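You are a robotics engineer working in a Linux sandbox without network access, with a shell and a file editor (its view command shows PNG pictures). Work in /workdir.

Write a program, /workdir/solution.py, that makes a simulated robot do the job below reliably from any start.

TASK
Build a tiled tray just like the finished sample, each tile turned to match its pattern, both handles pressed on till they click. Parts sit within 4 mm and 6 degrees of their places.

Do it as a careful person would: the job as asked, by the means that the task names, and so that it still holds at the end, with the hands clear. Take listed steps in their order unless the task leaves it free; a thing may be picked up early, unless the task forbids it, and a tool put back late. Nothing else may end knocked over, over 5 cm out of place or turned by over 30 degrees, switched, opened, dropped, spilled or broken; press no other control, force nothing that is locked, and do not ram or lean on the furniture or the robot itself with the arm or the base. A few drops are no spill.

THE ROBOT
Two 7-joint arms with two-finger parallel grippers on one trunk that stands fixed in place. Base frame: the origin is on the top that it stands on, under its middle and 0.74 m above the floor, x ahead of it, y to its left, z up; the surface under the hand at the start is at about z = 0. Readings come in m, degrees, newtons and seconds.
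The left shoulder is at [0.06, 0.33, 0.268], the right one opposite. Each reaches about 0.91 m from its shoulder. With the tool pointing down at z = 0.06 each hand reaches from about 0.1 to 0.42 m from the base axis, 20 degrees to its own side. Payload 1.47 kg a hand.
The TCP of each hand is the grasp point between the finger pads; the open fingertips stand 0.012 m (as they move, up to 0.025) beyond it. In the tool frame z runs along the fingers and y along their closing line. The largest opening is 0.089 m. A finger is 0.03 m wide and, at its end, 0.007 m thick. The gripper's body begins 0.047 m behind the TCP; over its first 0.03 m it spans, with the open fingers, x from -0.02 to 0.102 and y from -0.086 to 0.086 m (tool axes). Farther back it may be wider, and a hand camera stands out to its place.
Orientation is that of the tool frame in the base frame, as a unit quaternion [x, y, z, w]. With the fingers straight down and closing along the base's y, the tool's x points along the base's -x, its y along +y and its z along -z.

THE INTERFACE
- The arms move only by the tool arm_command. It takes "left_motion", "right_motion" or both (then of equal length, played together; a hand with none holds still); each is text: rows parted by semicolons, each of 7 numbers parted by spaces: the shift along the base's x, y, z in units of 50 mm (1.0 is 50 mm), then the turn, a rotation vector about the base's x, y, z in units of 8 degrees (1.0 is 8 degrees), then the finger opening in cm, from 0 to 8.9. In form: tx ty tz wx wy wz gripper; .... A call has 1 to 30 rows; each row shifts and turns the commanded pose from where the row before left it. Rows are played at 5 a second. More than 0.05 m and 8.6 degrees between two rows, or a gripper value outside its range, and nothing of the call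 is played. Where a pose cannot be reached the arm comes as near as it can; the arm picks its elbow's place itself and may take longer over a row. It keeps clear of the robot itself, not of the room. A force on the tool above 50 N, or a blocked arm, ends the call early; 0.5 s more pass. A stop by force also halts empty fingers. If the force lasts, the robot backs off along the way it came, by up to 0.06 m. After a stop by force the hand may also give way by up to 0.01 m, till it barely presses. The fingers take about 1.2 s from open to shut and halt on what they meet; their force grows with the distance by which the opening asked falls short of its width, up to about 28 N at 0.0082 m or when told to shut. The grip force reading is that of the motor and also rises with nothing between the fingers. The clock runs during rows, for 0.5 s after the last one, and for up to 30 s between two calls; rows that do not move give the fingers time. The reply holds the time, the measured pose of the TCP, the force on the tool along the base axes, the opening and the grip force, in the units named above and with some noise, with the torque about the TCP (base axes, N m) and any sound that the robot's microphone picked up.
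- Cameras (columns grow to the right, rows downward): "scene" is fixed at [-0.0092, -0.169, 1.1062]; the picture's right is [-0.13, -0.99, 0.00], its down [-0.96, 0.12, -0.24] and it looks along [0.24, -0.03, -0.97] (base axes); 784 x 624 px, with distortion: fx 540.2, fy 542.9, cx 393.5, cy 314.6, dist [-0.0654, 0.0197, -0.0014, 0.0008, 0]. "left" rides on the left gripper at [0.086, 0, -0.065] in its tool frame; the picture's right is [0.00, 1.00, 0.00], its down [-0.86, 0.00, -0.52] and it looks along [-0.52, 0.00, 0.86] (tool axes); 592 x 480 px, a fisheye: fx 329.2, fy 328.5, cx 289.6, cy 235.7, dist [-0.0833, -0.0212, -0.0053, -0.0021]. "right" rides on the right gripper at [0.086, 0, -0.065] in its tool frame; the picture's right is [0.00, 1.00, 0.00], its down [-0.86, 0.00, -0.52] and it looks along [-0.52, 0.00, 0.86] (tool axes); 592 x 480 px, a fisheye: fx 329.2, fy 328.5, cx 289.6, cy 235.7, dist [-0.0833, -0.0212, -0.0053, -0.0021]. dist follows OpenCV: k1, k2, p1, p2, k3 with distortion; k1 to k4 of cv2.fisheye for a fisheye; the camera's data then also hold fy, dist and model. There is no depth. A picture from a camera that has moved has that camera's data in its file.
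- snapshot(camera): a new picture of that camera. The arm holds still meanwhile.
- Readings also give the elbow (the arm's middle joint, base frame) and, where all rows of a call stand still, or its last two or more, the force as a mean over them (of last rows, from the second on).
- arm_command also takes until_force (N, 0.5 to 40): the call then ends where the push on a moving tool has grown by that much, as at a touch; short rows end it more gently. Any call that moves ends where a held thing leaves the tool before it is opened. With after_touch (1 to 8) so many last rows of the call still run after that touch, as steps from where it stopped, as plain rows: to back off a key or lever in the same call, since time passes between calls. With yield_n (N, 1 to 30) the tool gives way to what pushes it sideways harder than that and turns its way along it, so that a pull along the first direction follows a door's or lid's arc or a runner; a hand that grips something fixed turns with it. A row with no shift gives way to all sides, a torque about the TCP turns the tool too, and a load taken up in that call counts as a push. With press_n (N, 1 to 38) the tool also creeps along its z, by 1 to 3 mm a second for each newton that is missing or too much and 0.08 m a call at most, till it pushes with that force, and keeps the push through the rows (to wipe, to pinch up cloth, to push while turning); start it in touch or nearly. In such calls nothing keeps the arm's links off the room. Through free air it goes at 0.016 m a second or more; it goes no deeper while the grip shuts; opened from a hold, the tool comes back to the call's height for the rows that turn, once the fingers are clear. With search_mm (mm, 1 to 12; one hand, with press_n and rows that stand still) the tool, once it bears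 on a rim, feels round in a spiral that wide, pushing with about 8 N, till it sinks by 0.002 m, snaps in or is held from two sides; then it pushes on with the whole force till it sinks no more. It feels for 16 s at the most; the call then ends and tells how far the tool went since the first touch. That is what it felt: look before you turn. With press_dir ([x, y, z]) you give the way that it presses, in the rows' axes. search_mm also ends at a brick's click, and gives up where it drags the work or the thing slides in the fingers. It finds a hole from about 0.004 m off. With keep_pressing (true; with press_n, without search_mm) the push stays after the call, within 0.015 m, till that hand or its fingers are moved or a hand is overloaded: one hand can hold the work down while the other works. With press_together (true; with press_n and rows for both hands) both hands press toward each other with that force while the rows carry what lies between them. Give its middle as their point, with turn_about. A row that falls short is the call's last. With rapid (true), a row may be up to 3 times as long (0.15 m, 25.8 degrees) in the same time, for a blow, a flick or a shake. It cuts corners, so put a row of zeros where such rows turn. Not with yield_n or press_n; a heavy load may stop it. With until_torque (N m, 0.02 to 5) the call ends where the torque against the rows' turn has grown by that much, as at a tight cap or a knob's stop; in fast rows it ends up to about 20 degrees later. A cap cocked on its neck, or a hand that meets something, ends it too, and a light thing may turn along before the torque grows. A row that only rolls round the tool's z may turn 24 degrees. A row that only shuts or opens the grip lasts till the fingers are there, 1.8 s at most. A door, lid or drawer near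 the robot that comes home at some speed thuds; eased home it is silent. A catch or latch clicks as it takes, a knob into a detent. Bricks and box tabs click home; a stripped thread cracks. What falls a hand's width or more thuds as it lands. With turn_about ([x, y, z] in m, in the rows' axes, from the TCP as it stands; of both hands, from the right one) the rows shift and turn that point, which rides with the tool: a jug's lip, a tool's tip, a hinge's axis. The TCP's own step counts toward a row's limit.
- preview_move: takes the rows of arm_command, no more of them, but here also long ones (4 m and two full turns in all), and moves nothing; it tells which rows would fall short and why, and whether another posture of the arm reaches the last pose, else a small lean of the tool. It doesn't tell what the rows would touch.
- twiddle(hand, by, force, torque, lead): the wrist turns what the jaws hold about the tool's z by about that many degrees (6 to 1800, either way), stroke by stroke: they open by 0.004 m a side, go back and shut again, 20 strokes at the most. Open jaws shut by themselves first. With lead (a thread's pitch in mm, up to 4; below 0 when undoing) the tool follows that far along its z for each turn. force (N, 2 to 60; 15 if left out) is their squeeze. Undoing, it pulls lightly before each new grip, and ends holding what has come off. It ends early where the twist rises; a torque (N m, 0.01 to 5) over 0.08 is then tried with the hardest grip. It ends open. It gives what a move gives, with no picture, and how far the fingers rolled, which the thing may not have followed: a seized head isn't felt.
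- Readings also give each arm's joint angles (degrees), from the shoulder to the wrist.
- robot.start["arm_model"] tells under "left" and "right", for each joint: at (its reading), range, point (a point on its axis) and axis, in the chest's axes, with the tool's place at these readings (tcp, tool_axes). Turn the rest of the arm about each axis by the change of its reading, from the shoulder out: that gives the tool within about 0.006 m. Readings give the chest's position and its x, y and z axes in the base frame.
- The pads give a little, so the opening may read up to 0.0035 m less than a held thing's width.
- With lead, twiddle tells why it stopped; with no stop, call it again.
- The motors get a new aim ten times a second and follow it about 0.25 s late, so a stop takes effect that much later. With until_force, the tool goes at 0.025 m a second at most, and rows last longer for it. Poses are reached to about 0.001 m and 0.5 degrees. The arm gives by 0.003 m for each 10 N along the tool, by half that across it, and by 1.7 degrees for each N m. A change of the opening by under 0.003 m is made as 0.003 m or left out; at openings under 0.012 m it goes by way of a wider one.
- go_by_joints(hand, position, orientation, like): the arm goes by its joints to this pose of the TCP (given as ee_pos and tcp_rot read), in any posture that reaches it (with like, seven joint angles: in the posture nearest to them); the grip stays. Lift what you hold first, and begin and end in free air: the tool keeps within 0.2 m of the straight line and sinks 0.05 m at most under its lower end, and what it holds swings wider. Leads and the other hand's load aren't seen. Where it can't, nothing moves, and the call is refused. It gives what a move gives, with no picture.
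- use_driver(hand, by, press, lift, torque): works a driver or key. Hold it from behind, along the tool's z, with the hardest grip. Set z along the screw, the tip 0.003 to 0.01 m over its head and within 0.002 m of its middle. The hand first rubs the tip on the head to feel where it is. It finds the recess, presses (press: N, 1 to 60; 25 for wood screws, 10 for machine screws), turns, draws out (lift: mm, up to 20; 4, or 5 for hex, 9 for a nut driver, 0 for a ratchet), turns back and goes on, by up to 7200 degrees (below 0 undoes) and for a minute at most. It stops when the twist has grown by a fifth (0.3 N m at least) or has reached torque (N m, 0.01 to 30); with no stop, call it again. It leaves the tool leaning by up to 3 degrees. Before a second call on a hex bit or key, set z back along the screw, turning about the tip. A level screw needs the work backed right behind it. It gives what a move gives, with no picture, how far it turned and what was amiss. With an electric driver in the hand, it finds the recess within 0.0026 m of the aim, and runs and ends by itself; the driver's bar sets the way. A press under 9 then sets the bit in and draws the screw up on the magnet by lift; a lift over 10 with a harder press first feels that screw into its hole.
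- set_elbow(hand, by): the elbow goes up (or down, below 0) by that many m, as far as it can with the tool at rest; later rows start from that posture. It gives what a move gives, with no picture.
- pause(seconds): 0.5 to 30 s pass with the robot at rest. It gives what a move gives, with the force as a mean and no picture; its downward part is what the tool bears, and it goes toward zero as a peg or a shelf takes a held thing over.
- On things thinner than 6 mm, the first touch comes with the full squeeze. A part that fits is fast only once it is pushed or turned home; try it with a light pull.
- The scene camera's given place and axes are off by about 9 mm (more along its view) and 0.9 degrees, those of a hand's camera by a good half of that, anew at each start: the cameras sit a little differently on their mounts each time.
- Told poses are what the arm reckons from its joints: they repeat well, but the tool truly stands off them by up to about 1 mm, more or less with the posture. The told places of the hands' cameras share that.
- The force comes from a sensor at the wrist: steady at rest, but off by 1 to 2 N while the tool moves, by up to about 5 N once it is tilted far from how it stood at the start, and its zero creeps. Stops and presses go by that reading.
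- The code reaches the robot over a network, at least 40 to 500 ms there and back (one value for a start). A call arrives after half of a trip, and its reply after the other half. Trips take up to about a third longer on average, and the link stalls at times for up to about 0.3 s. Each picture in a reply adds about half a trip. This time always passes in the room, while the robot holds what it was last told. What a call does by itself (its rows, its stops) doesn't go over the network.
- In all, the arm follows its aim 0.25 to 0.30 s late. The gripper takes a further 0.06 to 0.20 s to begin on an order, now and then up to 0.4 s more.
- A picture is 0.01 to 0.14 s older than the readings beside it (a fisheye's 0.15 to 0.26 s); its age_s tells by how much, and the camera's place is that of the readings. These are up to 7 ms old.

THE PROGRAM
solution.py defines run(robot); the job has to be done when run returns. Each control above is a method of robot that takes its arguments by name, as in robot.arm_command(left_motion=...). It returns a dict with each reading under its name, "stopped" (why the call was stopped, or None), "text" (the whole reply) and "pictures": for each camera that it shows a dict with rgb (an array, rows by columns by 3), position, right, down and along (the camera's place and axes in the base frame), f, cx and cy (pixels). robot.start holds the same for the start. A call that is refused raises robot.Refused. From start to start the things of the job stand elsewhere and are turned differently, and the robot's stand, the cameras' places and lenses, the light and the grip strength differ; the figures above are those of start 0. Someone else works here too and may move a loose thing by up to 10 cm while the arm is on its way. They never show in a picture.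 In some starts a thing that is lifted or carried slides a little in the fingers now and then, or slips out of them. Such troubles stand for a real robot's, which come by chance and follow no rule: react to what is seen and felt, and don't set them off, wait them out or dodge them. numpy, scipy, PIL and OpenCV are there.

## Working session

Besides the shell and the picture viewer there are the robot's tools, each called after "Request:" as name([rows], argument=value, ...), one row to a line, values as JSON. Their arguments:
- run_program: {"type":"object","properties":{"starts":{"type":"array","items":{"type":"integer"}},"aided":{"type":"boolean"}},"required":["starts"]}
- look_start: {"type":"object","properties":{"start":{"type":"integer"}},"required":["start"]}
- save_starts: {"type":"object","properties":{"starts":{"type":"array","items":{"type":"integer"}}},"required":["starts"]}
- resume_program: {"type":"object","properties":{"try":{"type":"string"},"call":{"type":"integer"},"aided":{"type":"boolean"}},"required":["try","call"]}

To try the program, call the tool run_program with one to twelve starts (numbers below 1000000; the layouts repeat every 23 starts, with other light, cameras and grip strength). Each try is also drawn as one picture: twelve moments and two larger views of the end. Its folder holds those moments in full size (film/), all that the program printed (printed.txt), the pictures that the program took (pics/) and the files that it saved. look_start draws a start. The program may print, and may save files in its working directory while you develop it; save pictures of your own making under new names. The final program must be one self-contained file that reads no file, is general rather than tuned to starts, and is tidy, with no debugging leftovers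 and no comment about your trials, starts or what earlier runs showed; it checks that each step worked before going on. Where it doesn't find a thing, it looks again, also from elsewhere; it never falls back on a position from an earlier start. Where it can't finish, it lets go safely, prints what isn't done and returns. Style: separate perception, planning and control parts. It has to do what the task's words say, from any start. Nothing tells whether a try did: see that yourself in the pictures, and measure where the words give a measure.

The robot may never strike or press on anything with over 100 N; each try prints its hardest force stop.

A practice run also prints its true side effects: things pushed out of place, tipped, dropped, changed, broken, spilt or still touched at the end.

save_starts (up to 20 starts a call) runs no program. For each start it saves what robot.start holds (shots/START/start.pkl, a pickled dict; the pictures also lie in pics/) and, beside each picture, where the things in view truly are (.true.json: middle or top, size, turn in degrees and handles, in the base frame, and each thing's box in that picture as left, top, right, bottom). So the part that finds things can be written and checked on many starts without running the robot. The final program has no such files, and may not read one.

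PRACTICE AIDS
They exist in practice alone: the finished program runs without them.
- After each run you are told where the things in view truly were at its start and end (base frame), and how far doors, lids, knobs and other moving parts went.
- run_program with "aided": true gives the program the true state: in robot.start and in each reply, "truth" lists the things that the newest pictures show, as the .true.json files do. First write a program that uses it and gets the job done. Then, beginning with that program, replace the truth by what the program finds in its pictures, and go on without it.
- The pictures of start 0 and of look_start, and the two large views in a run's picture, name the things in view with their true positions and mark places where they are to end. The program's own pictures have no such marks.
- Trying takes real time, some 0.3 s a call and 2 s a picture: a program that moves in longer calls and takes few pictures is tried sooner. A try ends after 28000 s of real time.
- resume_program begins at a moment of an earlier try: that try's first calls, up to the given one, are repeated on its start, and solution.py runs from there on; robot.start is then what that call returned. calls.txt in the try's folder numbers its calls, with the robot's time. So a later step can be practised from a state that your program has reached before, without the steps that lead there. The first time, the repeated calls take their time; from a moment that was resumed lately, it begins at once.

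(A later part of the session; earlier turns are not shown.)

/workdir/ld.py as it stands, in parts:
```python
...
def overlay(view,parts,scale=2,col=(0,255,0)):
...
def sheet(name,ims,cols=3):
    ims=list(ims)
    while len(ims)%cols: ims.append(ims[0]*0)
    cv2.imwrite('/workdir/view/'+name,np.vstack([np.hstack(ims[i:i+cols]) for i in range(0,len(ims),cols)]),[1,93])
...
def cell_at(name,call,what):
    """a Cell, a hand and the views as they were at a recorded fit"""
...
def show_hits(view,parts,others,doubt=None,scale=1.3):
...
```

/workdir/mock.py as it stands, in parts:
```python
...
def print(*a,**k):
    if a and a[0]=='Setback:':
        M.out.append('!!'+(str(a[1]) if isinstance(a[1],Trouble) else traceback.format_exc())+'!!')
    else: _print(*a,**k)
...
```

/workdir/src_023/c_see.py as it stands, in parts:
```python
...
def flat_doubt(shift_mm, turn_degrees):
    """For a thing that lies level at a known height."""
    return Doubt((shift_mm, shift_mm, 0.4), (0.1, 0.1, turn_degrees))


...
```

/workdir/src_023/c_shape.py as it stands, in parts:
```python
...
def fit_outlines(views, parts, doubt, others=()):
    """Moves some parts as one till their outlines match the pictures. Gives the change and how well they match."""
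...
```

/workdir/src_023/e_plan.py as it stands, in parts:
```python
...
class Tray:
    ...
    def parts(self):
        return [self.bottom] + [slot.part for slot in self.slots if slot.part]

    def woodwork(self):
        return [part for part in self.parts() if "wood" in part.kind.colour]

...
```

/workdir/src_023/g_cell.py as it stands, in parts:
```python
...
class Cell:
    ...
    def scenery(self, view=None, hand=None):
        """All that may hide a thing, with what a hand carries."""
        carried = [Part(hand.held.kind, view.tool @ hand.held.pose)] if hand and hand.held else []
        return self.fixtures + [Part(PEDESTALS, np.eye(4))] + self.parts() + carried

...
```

Request:
run_program(starts=[50,90,73])

```text
start 50: the program ran to its end; ended at 1629 s after 787 calls; force stops 0; side effects: none; picture: runs/023_start50/film.png
truly, at the start (base frame, m): tray bottom middle [0.311, -0.029, 0.02], turned -160.0 degrees; corner tile middle [0.285, 0.298, 0.013], turned -87.0 degrees; border tile middle [0.21, 0.302, 0.013], turned -6.0 degrees; border tile middle [0.455, 0.298, 0.013], turned -180.0 degrees; corner tile middle [0.461, 0.382, 0.013], turned -11.0 degrees; border tile middle [0.37, 0.385, 0.013], turned -91.0 degrees; flower tile middle [0.286, 0.217, 0.013], turned 0.0 degrees; flower tile middle [0.371, 0.301, 0.013], turned 4.0 degrees; border tile middle [0.202, 0.392, 0.013], turned -92.0 degrees; corner tile middle [0.285, 0.385, 0.013], turned 1.0 degrees; border tile middle [0.194, 0.211, 0.013], turned 97.0 degrees; border tile middle [0.461, 0.207, 0.013], turned -174.0 degrees; corner tile middle [0.367, 0.211, 0.013], turned 2.0 degrees; long rail middle [0.32, -0.18, 0.01], turned 0.0 degrees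; short rail middle [0.291, -0.292, 0.01], turned -3.0 degrees; long rail middle [0.309, -0.234, 0.01], turned 7.0 degrees
truly, at the end (base frame, m): tray bottom middle [0.299, -0.028, 0.02], turned -125.0 degrees; corner tile middle [0.299, -0.12, 0.013], turned 145.0 degrees; border tile middle [0.258, -0.09, 0.013], turned 145.0 degrees; border tile middle [0.327, -0.079, 0.013], turned -125.0 degrees; corner tile middle [0.214, -0.062, 0.013], turned 55.0 degrees; border tile middle [0.271, 0.021, 0.013], turned 55.0 degrees; flower tile middle [0.285, -0.048, 0.013], turned 55.0 degrees; flower tile middle [0.315, -0.008, 0.013], turned -125.0 degrees; border tile middle [0.343, 0.034, 0.013], turned -35.0 degrees; corner tile middle [0.384, 0.003, 0.013], turned -125.0 degrees; border tile middle [0.356, -0.038, 0.013], turned -125.0 degrees; border tile middle [0.242, -0.02, 0.013], turned 55.0 degrees; corner tile middle [0.299, 0.062, 0.013], turned -35.0 degrees; long rail middle [0.229, 0.02, 0.018], turned 55.0 degrees; short rail middle [0.237, -0.119, 0.018], turned 145.0 degrees; long rail middle [0.369, -0.077, 0.018], turned 55.0 degrees
#280 Setback: a flower tile is not in the left hand
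#442 Setback: a short rail is not in the right hand
#548 Setback: the short rail does not find its pin
#708 Setback: the handle does not find its pin
#787 The tray is finished.
#787 cpu 185 pics 153

start 90: the program ran to its end; ended at 1432 s after 819 calls; force stops 0; side effects: none; picture: runs/023_start90/film.png
truly, at the start (base frame, m): tray bottom middle [0.251, 0.079, 0.02], turned 31.0 degrees; corner tile middle [0.285, 0.348, 0.013], turned -87.0 degrees; border tile middle [0.2, 0.348, 0.013], turned -4.0 degrees; border tile middle [0.455, 0.348, 0.013], turned -180.0 degrees; corner tile middle [0.455, 0.435, 0.013], turned -2.0 degrees; border tile middle [0.37, 0.435, 0.013], turned -91.0 degrees; flower tile middle [0.291, 0.262, 0.013], turned 2.0 degrees; flower tile middle [0.37, 0.348, 0.013], turned 3.0 degrees; border tile middle [0.204, 0.431, 0.013], turned -96.0 degrees; corner tile middle [0.285, 0.435, 0.013], turned 1.0 degrees; border tile middle [0.2, 0.261, 0.013], turned 93.0 degrees; border tile middle [0.455, 0.261, 0.013], turned -177.0 degrees; corner tile middle [0.37, 0.261, 0.013], turned 3.0 degrees; long rail middle [0.235, -0.119, 0.01], turned -2.0 degrees; short rail middle [0.446, -0.176, 0.01], turned -4.0 degrees; long rail middle [0.485, -0.438, 0.01], turned -178.0 degrees
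truly, at the end (base frame, m): tray bottom middle [0.278, -0.01, 0.02], turned 67.0 degrees; corner tile middle [0.356, 0.04, 0.013], turned -114.0 degrees; border tile middle [0.248, -0.076, 0.013], turned 157.0 degrees; border tile middle [0.241, 0.034, 0.013], turned 66.0 degrees; corner tile middle [0.261, 0.08, 0.013], turned -24.0 degrees; border tile middle [0.316, -0.052, 0.013], turned -114.0 degrees; flower tile middle [0.29, 0.015, 0.013], turned -113.0 degrees; flower tile middle [0.27, -0.031, 0.013], turned 67.0 degrees; border tile middle [0.336, -0.006, 0.013], turned -114.0 degrees; corner tile middle [0.296, -0.098, 0.013], turned 156.0 degrees; border tile middle [0.308, 0.061, 0.013], turned -23.0 degrees; border tile middle [0.221, -0.011, 0.013], turned 66.0 degrees; corner tile middle [0.201, -0.057, 0.013], turned 67.0 degrees; long rail middle [0.2, 0.023, 0.018], turned 67.0 degrees; short rail middle [0.321, 0.091, 0.018], turned -23.0 degrees; long rail middle [0.356, -0.044, 0.018], turned -113.0 degrees
#237 Setback: the tray is no longer where it was
#277 Setback: the tray is no longer where it was
#316 Setback: the tray is no longer where it was
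#355 Setback: the tray is no longer where it was
#394 Setback: the tray is no longer where it was
#819 The tray is finished.
#819 cpu 225 pics 167

start 73: the program ran to its end; ended at 1185 s after 678 calls; force stops 0; side effects: none; picture: runs/023_start73/film.png
truly, at the start (base frame, m): tray bottom middle [0.311, -0.029, 0.02], turned -160.0 degrees; corner tile middle [0.285, 0.298, 0.013], turned -87.0 degrees; border tile middle [0.21, 0.302, 0.013], turned -6.0 degrees; border tile middle [0.455, 0.298, 0.013], turned -180.0 degrees; corner tile middle [0.461, 0.382, 0.013], turned -11.0 degrees; border tile middle [0.37, 0.385, 0.013], turned -91.0 degrees; flower tile middle [0.286, 0.217, 0.013], turned 0.0 degrees; flower tile middle [0.371, 0.301, 0.013], turned 4.0 degrees; border tile middle [0.202, 0.392, 0.013], turned -92.0 degrees; corner tile middle [0.285, 0.385, 0.013], turned 1.0 degrees; border tile middle [0.194, 0.211, 0.013], turned 97.0 degrees; border tile middle [0.461, 0.207, 0.013], turned -174.0 degrees; corner tile middle [0.367, 0.211, 0.013], turned 2.0 degrees; long rail middle [0.32, -0.18, 0.01], turned 0.0 degrees; short rail middle [0.291, -0.292, 0.01], turned -3.0 degrees; long rail middle [0.309, -0.234, 0.01], turned 7.0 degrees
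truly, at the end (base frame, m): tray bottom middle [0.3, -0.029, 0.02], turned -126.0 degrees; corner tile middle [0.299, -0.12, 0.013], turned 144.0 degrees; border tile middle [0.256, -0.089, 0.013], turned 145.0 degrees; border tile middle [0.328, -0.079, 0.013], turned -126.0 degrees; corner tile middle [0.215, -0.06, 0.013], turned 54.0 degrees; border tile middle [0.272, 0.021, 0.013], turned 54.0 degrees; flower tile middle [0.316, -0.008, 0.013], turned -125.0 degrees; flower tile middle [0.286, -0.049, 0.013], turned 55.0 degrees; border tile middle [0.344, 0.033, 0.013], turned -35.0 degrees; corner tile middle [0.386, 0.003, 0.013], turned -126.0 degrees; border tile middle [0.357, -0.038, 0.013], turned -126.0 degrees; border tile middle [0.243, -0.019, 0.013], turned 54.0 degrees; corner tile middle [0.302, 0.062, 0.013], turned -36.0 degrees; long rail middle [0.231, 0.02, 0.018], turned 54.0 degrees; short rail middle [0.236, -0.118, 0.018], turned -35.0 degrees; long rail middle [0.369, -0.079, 0.018], turned -126.0 degrees
#81 Setback: the fingers do not get all the way down
#496 Setback: the fingers do not get all the way down
#597 Setback: the handle does not find its pin
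#678 The tray is finished.
#678 cpu 155 pics 136
```

```bash
cd /workdir; rm -rf src_023; cp -r src src_023; cp solution.py sol_023.py; python press.py 023 | cut -c1-220; cat tb.sh; ./tb.sh 023_start90 7 190 | head -70
```

```text
023:50 r0.49 a  3: [30 r18 -0.9,0.1 CLICK]
023:50 r0.28 a  5: [30 r19 -1.0,-0.4 CLICK]
023:73 r0.49 a  3: [30 r17 0.0,0.3 CLICK]
023:73 r0.27 a  4: [30 r19 0.4,-0.2 CLICK]
023:90 r0.50 a  8: [30 r19 -1.2,-0.4 CLICK]
023:90 r0.28 a 15: [30 r20 -0.9,-0.5 CLICK]
#!/bin/bash
# tb.sh run [lines]: lines before each trouble
grep -B${2:-4} '^>>> Setb' runs/$1/trace.txt | cut -c1-${3:-170}
MOUNT 
   #235 t389 go_ l p[322.9 142.6  98.1] q[ 11 -16  30 155  -1  41  28] F[-0.1, 0.5, -0.4] w50.0/26 offlike 2  
   #236 t390 go_ l p[259.2 -37.4  86.5] q[ 19   5  42 138  -5  38  41] F[0.1, 0.4, -0.1] w50.0/26 offlike 4  
   #237 snap 52
       fit_part <measure_held m0.96 moved [-0.01 -0.37  0.89] [-0.   -0.4  -0.08]
       fit_part <measure_held m0.96 moved [ 0.65 -0.37  0.26] [ 0.04  0.03 -0.04]
       fit_outlines <fit_tray m0.54 moved [ 0.29 -4.87 -0.76] 0.24
>>> Setback: the tray is no longer where it was
--
MOUNT 
   #275 t473 go_ l p[446.4 230.1 129.7] q[  8  -5   7 140   0  45  78] F[0.0, 0.5, -0.2] w50.0/25 offlike 3  
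   #276 t475 go_ l p[259.6 -36.6  88.1] q[ 18   5  44 138  -6  38  42] F[0.0, 0.6, -0.5] w50.0/25 offlike 1  
   #277 snap 64
       fit_part <measure_held m0.96 moved [-0.41 -0.36  1.2 ] [-0.09 -0.28 -0.03]
       fit_part <measure_held m0.96 moved [ 0.48 -0.36  0.35] [-0.03  0.29  0.01]
       fit_outlines <fit_tray m0.55 moved [ 1.04 -3.29 -0.56] 0.13
>>> Setback: the tray is no longer where it was
--
MOUNT 
   #314 t561 go_ l p[459.7 334.6 129.6] q[ -3  -5   2 140   0  45 -90] F[0.3, 0.6, -0.4] w50.0/26 offlike 0  
   #315 t564 go_ l p[259.8 -36.9  89. ] q[ 17   5  44 139  -5  38  41] F[0.1, 0.7, -0.5] w50.0/25 offlike 1  
   #316 snap 76
       fit_part <measure_held m0.96 moved [-0.23 -0.4   1.45] [-0.28 -0.34  0.08]
       fit_part <measure_held m0.95 moved [ 0.88 -0.4   0.37] [-0.18  0.38  0.11]
       fit_outlines <fit_tray m0.55 moved [ 0.13 -3.59 -0.48] 0.07
>>> Setback: the tray is no longer where it was
--
MOUNT 
   #353 t647 go_ l p[447.1 230.2 129.8] q[  7  -5   8 140   0  45  78] F[0.3, 0.7, -0.3] w50.0/25 offlike 3  
   #354 t649 go_ l p[259.4 -37.   88.6] q[ 17   5  44 139  -5  38  42] F[0.2, 0.8, -0.2] w50.0/25 offlike 0  
   #355 snap 88
       fit_part <measure_held m0.96 moved [-0.63 -0.38  1.13] [-0.2  -0.3   0.07]
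       fit_part <measure_held m0.96 moved [ 0.22 -0.38  0.33] [-0.13  0.24  0.1 ]
       fit_outlines <fit_tray m0.58 moved [ 0.84 -2.36 -0.65] 0.16
>>> Setback: the tray is no longer where it was
--
MOUNT 
   #392 t736 go_ l p[388.3 306.8 109.6] q[  4 -16   0 155   0  41   0] F[0.2, 0.5, -0.5] w50.0/25 offlike 0  
   #393 t739 go_ l p[260.7 -35.9  88.6] q[ 16   5  45 138  -6  38  42] F[0.3, 0.4, -0.4] w50.0/25 offlike 1  
   #394 snap 100
       fit_part <measure_held m0.95 moved [-0.17 -0.4   1.04] [-0.37 -0.27  0.06]
       fit_part <measure_held m0.95 moved [ 0.59 -0.41  0.29] [-0.25  0.23  0.1 ]
       fit_outlines <fit_tray m0.55 moved [ 1.43 -3.26 -0.4 ] -0.08
>>> Setback: the tray is no longer where it was
```

```bash
cd /workdir; ./tb.sh 023_start73 12 190
```

```text
       fit_outlines <fit_tray m1.00 moved [-0.99 -1.06 -0.58] -0.71
FILL long rail [  0.  -84.5] cpu 41
PICK right long rail [ 309.24 -234.01   10.07] y7.09 t0.0 cost 0.7 tilt 0 roll 0 along -26 open 28
   #76 t153 arm r p[287.3 -28.  150.8] q[ 58 -12  -4 143  -1  49  54] F[-0.4, 0.0, 0.0] w28.1/0   
   #77 t154 go_ r p[ 334.3 -230.5   86.4] q[ 18 -20   2 163   2  37  12] F[0.0, 0.2, -0.1] w28.1/0 offlike 1  
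   #78 snap 23
       fit_loose <pick m0.92 long rail [ 308.8  -233.49   10.09] y7.11 t0.0 moved [-0.44  0.52  0.02]
   #79 t156 arm r p[ 334.1 -229.9   53.9] q[ 18 -13   2 165   1  29  12] F[0.0, -0.1, 0.3] w28.1/0   
   #80 t158 arm r p[ 334.1 -229.9   44.9] q[ 18 -11   2 165   1  26  12] F[-0.3, -0.1, 0.5] w28.1/0 {'until_force': 3} stopped in row 4 (right hand): TOUCH 
       feel <come_down [-0.    0.44 13.12] [0.08 0.24 0.  ]
   #81 t159 arm r p[ 333.9 -229.9   44.9] q[ 18 -11   2 165   1  26  12] F[-0.7, -0.1, 0.5] w28.1/0 {'until_force': 3} stopped in row 2 (right hand): TOUCH 
       feel <come_down [-0.2   0.44 13.12] [0.08 0.24 0.  ]
>>> Setback: the fingers do not get all the way down
--
       fit_part <part_in m1.00 moved [-0.26 -0.08 -0.42] [-0.01 -0.01  0.01]
FILL handle [-109.5    0. ] cpu 111
PICK right handle [ 440.52 -534.97    5.89] y-5.91 t95.0 cost 5.7 tilt 12 roll -107 along -1 open 18
   #491 t844 go_ r p[ 445.7 -228.1  128.5] q[ 22  -5  -8 140   1  45  41] F[-1.1, -0.7, 0.0] w17.2/0 offlike 6  
   #492 t847 go_ r p[ 442.  -529.4   82.3] q[ 12   6 -36 140 -15  33  -5] F[-0.9, -0.7, -0.2] w17.2/0 offlike 2  
   #493 snap 104
       fit_loose <pick m0.77 handle [ 444.82 -538.85    5.95] y-3.08 t95.0 moved [ 4.29 -3.88  0.06]
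   #494 t848 arm r p[ 445.6 -533.6   49.2] q[ 10  12 -34 140 -10  26 -11] F[-0.8, -0.1, 0.1] w17.2/0   
   #495 t850 arm r p[ 446.1 -532.9   38.8] q[  9  14 -33 140  -9  24 -12] F[-0.9, -0.5, 0.5] w17.2/0 {'until_force': 3} stopped in row 5 (right hand): TOUCH 
       feel <come_down [ 0.45  1.29 10.75] [-0.06 -0.09 -0.02]
   #496 t851 arm r p[ 446.3 -533.1   38.8] q[  9  14 -33 140  -9  24 -12] F[-0.8, -0.7, 0.1] w17.2/0 {'until_force': 3} stopped in row 2 (right hand): TOUCH 
       feel <come_down [ 0.65  1.09 10.75] [-0.06 -0.09 -0.02]
>>> Setback: the fingers do not get all the way down
--
       hole <dip 0 [-2.72  1.46  0.73]
   #591 t1030 arm r p[ 239.6 -118.4   99.8] q[ 44 -26   5 165   8  41  77] F[-1.0, -0.9, -1.3] w10.9/28 {'until_force': np.float64(2.0)} stopped in row 2 (right hand): TOUCH 
       hole <dip 0 [-2.81  1.76  0.83]
   #592 t1031 arm r p[ 239.7 -119.    98.2] q[ 44 -26   5 165   8  41  77] F[-0.7, -1.6, 0.2] w10.9/28 {'until_force': np.float64(2.0)} stopped in row 4 (right hand): TOUCH 
       hole <dip 0 [-2.15  1.25 -0.46]
   #593 t1032 arm r p[ 238.4 -122.5  102.9] q[ 43 -28   5 165   8  42  77] F[-0.7, -0.8, -1.3] w10.9/29   
   #594 t1035 arm r p[ 239.  -121.9   97. ] q[ 43 -26   5 166   8  41  77] F[-0.3, -0.6, -0.3] w10.9/28 {'until_force': np.float64(2.0)} stopped in row 10 (right hand): TOUCH 
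       hole <dip 0 [-1.1  -1.26 -1.75]
   #595 t1037 arm r p[ 236.3 -119.8  102. ] q[ 44 -27   5 165   8  42  77] F[-0.9, -0.7, -1.1] w10.9/28   
   #596 t1038 arm r p[ 236.9 -118.4  103. ] q[ 44 -27   5 165   8  42  77] F[-0.9, -0.7, -1.4] w10.9/28   
   #597 t1040 arm r p[ 237.4 -118.1   98.9] q[ 44 -26   5 165   8  41  78] F[-0.9, -0.7, 0.0] w10.9/27 {'until_force': np.float64(2.0)} stopped in row 9 (right hand): TOUCH 
       hole <dip 0 [-4.39  0.8   0.53]
>>> Setback: the handle does not find its pin
```

```bash
cd /workdir; cat t46.py; cat > t93.py <<'E'
exec(open('/workdir/ld.py').read())
ims=[]
for call in (237,394):
    c,h,vs=cell_at('023_start90',call,'fit_tray'); v=vs[0]
    sc=c.scenery(v,h)
    ch,m=fit_outlines(vs,c.tray.woodwork(),flat_doubt(2,1),sc); print(m)
    ims.append(overlay(v,c.tray.parts(),1.3))
    ims.append(show_hits(v,c.tray.woodwork(),sc))
sheet('a.jpg',ims,2)
E
python t93.py; sed -n '/#395 /,/#440 /p' runs/023_start90/trace.txt | grep -v "go_ r\|snap\|^          " | cut -c1-170 | tail -32
```

```text
exec(open('/workdir/ld.py').read())
ims=[]
for a in sys.argv[1:]:
    run,calls=a.split(':'); vs,_=load_run(run)
    for c in calls.split(','):
        im=np.ascontiguousarray(vs[int(c)].picture['rgb'][...,::-1]); cv2.putText(im,run[4:]+':'+c,(5,15),0,.5,(0,255,255),1); ims.append(im)
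    _RC.clear()
sheet('a.jpg',ims,3 if len(ims)>4 else 2)
0.9350188043595677
0.4772951552524588
   #397 t747 go_ l p[619.6 336.7  80.2] q[ -1  27   0 106   0  46 -90] F[0.1, 0.7, -0.5] w50.0/25 offlike 1  
   #398 t749 arm l p[620.2 336.7  50.3] q[ -1  30   0 107   0  43 -89] F[0.2, 0.6, -0.4] w50.0/25   
   #399 t751 arm l p[620.1 336.6  24.7] q[  1  33  -1 107   1  39 -90] F[0.1, 0.5, -0.5] w50.0/25 {'until_force': 5}  
       feel <set_down [0.59 0.26 0.44] [-0.19 -0.08  0.23]
   #400 t752 arm l p[620.1 336.6  24.8] q[  0  33  -1 107   1  39 -91] F[0.0, 0.5, -0.1] w58.0/0   
   #401 t754 arm l p[619.3 336.5  80.1] q[  0  27  -1 106   0  46 -90] F[0.2, 0.7, -0.3] w58.0/0   
   #402 t758 go_ l p[162.7 611.8 300.3] q[-69 -35  -1 136  -1  79  91] F[0.2, 0.6, 0.0] w58.0/0 offlike 1  
       fit_outlines <fit_tray m0.95 moved [ 1.25 -0.09  0.25] 0.13
       take_stock <g missing []
FILL border tile [-25.25 -51.2 ] cpu 194
PICK left border tile [619.22 336.38   8.73] y-89.84 t0.0 cost 1.9 tilt 0 roll 0 along 0 open 62
   #424 t812 arm l p[162.9 611.9 300.1] q[-68 -35  -1 136  -1  79  91] F[0.3, 0.7, -0.2] w62.0/0   
   #425 t816 go_ l p[619.2 336.1  80. ] q[ -3  27   2 106  -2  47 -89] F[0.1, 0.5, 0.0] w62.0/0 offlike 1  
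       fit_loose <pick m0.85 border tile [620.27 335.52   8.48] y-89.85 t0.0 moved [ 1.05 -0.86 -0.25]
   #427 t818 arm l p[620.6 335.   46.7] q[ -3  31   2 106  -2  43 -89] F[0.7, 0.7, 0.3] w62.0/0   
   #428 t819 arm l p[620.8 335.5  24.5] q[ -3  33   3 107  -2  40 -89] F[0.0, 0.7, -0.2] w62.0/0 {'until_force': 3}  
       feel <come_down [ 0.53 -0.02  0.19] [-0.22 -0.24 -0.31]
   #429 t821 arm l p[620.9 335.4  24.5] q[ -3  34   3 106  -2  40 -90] F[0.0, 0.7, 0.0] w50.0/26   
   #430 t822 arm l p[620.  335.6  79.2] q[ -4  28   3 106  -2  47 -90] F[0.3, 0.6, -0.5] w50.0/25   
MOUNT 
   #431 t824 go_ l p[459.6 334.  129.8] q[ -5  -5   4 140   0  45 -91] F[0.2, 0.8, -0.6] w50.0/25 offlike 1  
   #432 t827 go_ l p[261.3 -36.9  88.6] q[ 27   4  35 138  -4  38  41] F[0.3, 0.8, -0.5] w50.0/25 offlike 8  
       fit_part <measure_held m0.95 moved [-0.88 -0.35  1.19] [ 0.14 -0.58 -0.1 ]
       fit_part <measure_held m0.95 moved [ 0.03 -0.35  0.32] [ 0.16  0.01 -0.06]
       fit_outlines <fit_tray m0.85 moved [-0.49 -2.83 -0.83] -0.34
   #434 t829 arm l p[310.1 -62.2  57. ] q[ 28  17  30 130 -15  36  44] F[0.3, 0.8, -0.6] w50.0/25   
   #435 t832 arm l p[310.  -61.7  33.1] q[ 29  21  28 130 -18  33  47] F[0.4, 0.7, -0.4] w50.0/26 {'until_force': 3}  
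       feel <lay_tile [ 0.19 -0.26  0.29] [-0.04 -0.19  0.05]
   #436 t833 arm l p[313.6 -62.7  34.1] q[ 29  21  28 129 -18  33  46] F[-1.1, 1.8, 0.0] w50.0/26   
   #437 t834 arm l p[313.8 -63.7  33.8] q[ 29  21  28 129 -18  33  46] F[0.3, 0.7, -0.1] w56.0/0   
   #438 t836 arm l p[313.7 -63.3  88.8] q[ 26  13  31 128 -11  41  41] F[0.1, 0.8, -0.6] w56.0/0   
   #439 t837 arm l p[262.2 -37.1  88.1] q[ 27   4  34 138  -4  38  41] F[0.0, 0.5, -0.2] w56.0/0   
```

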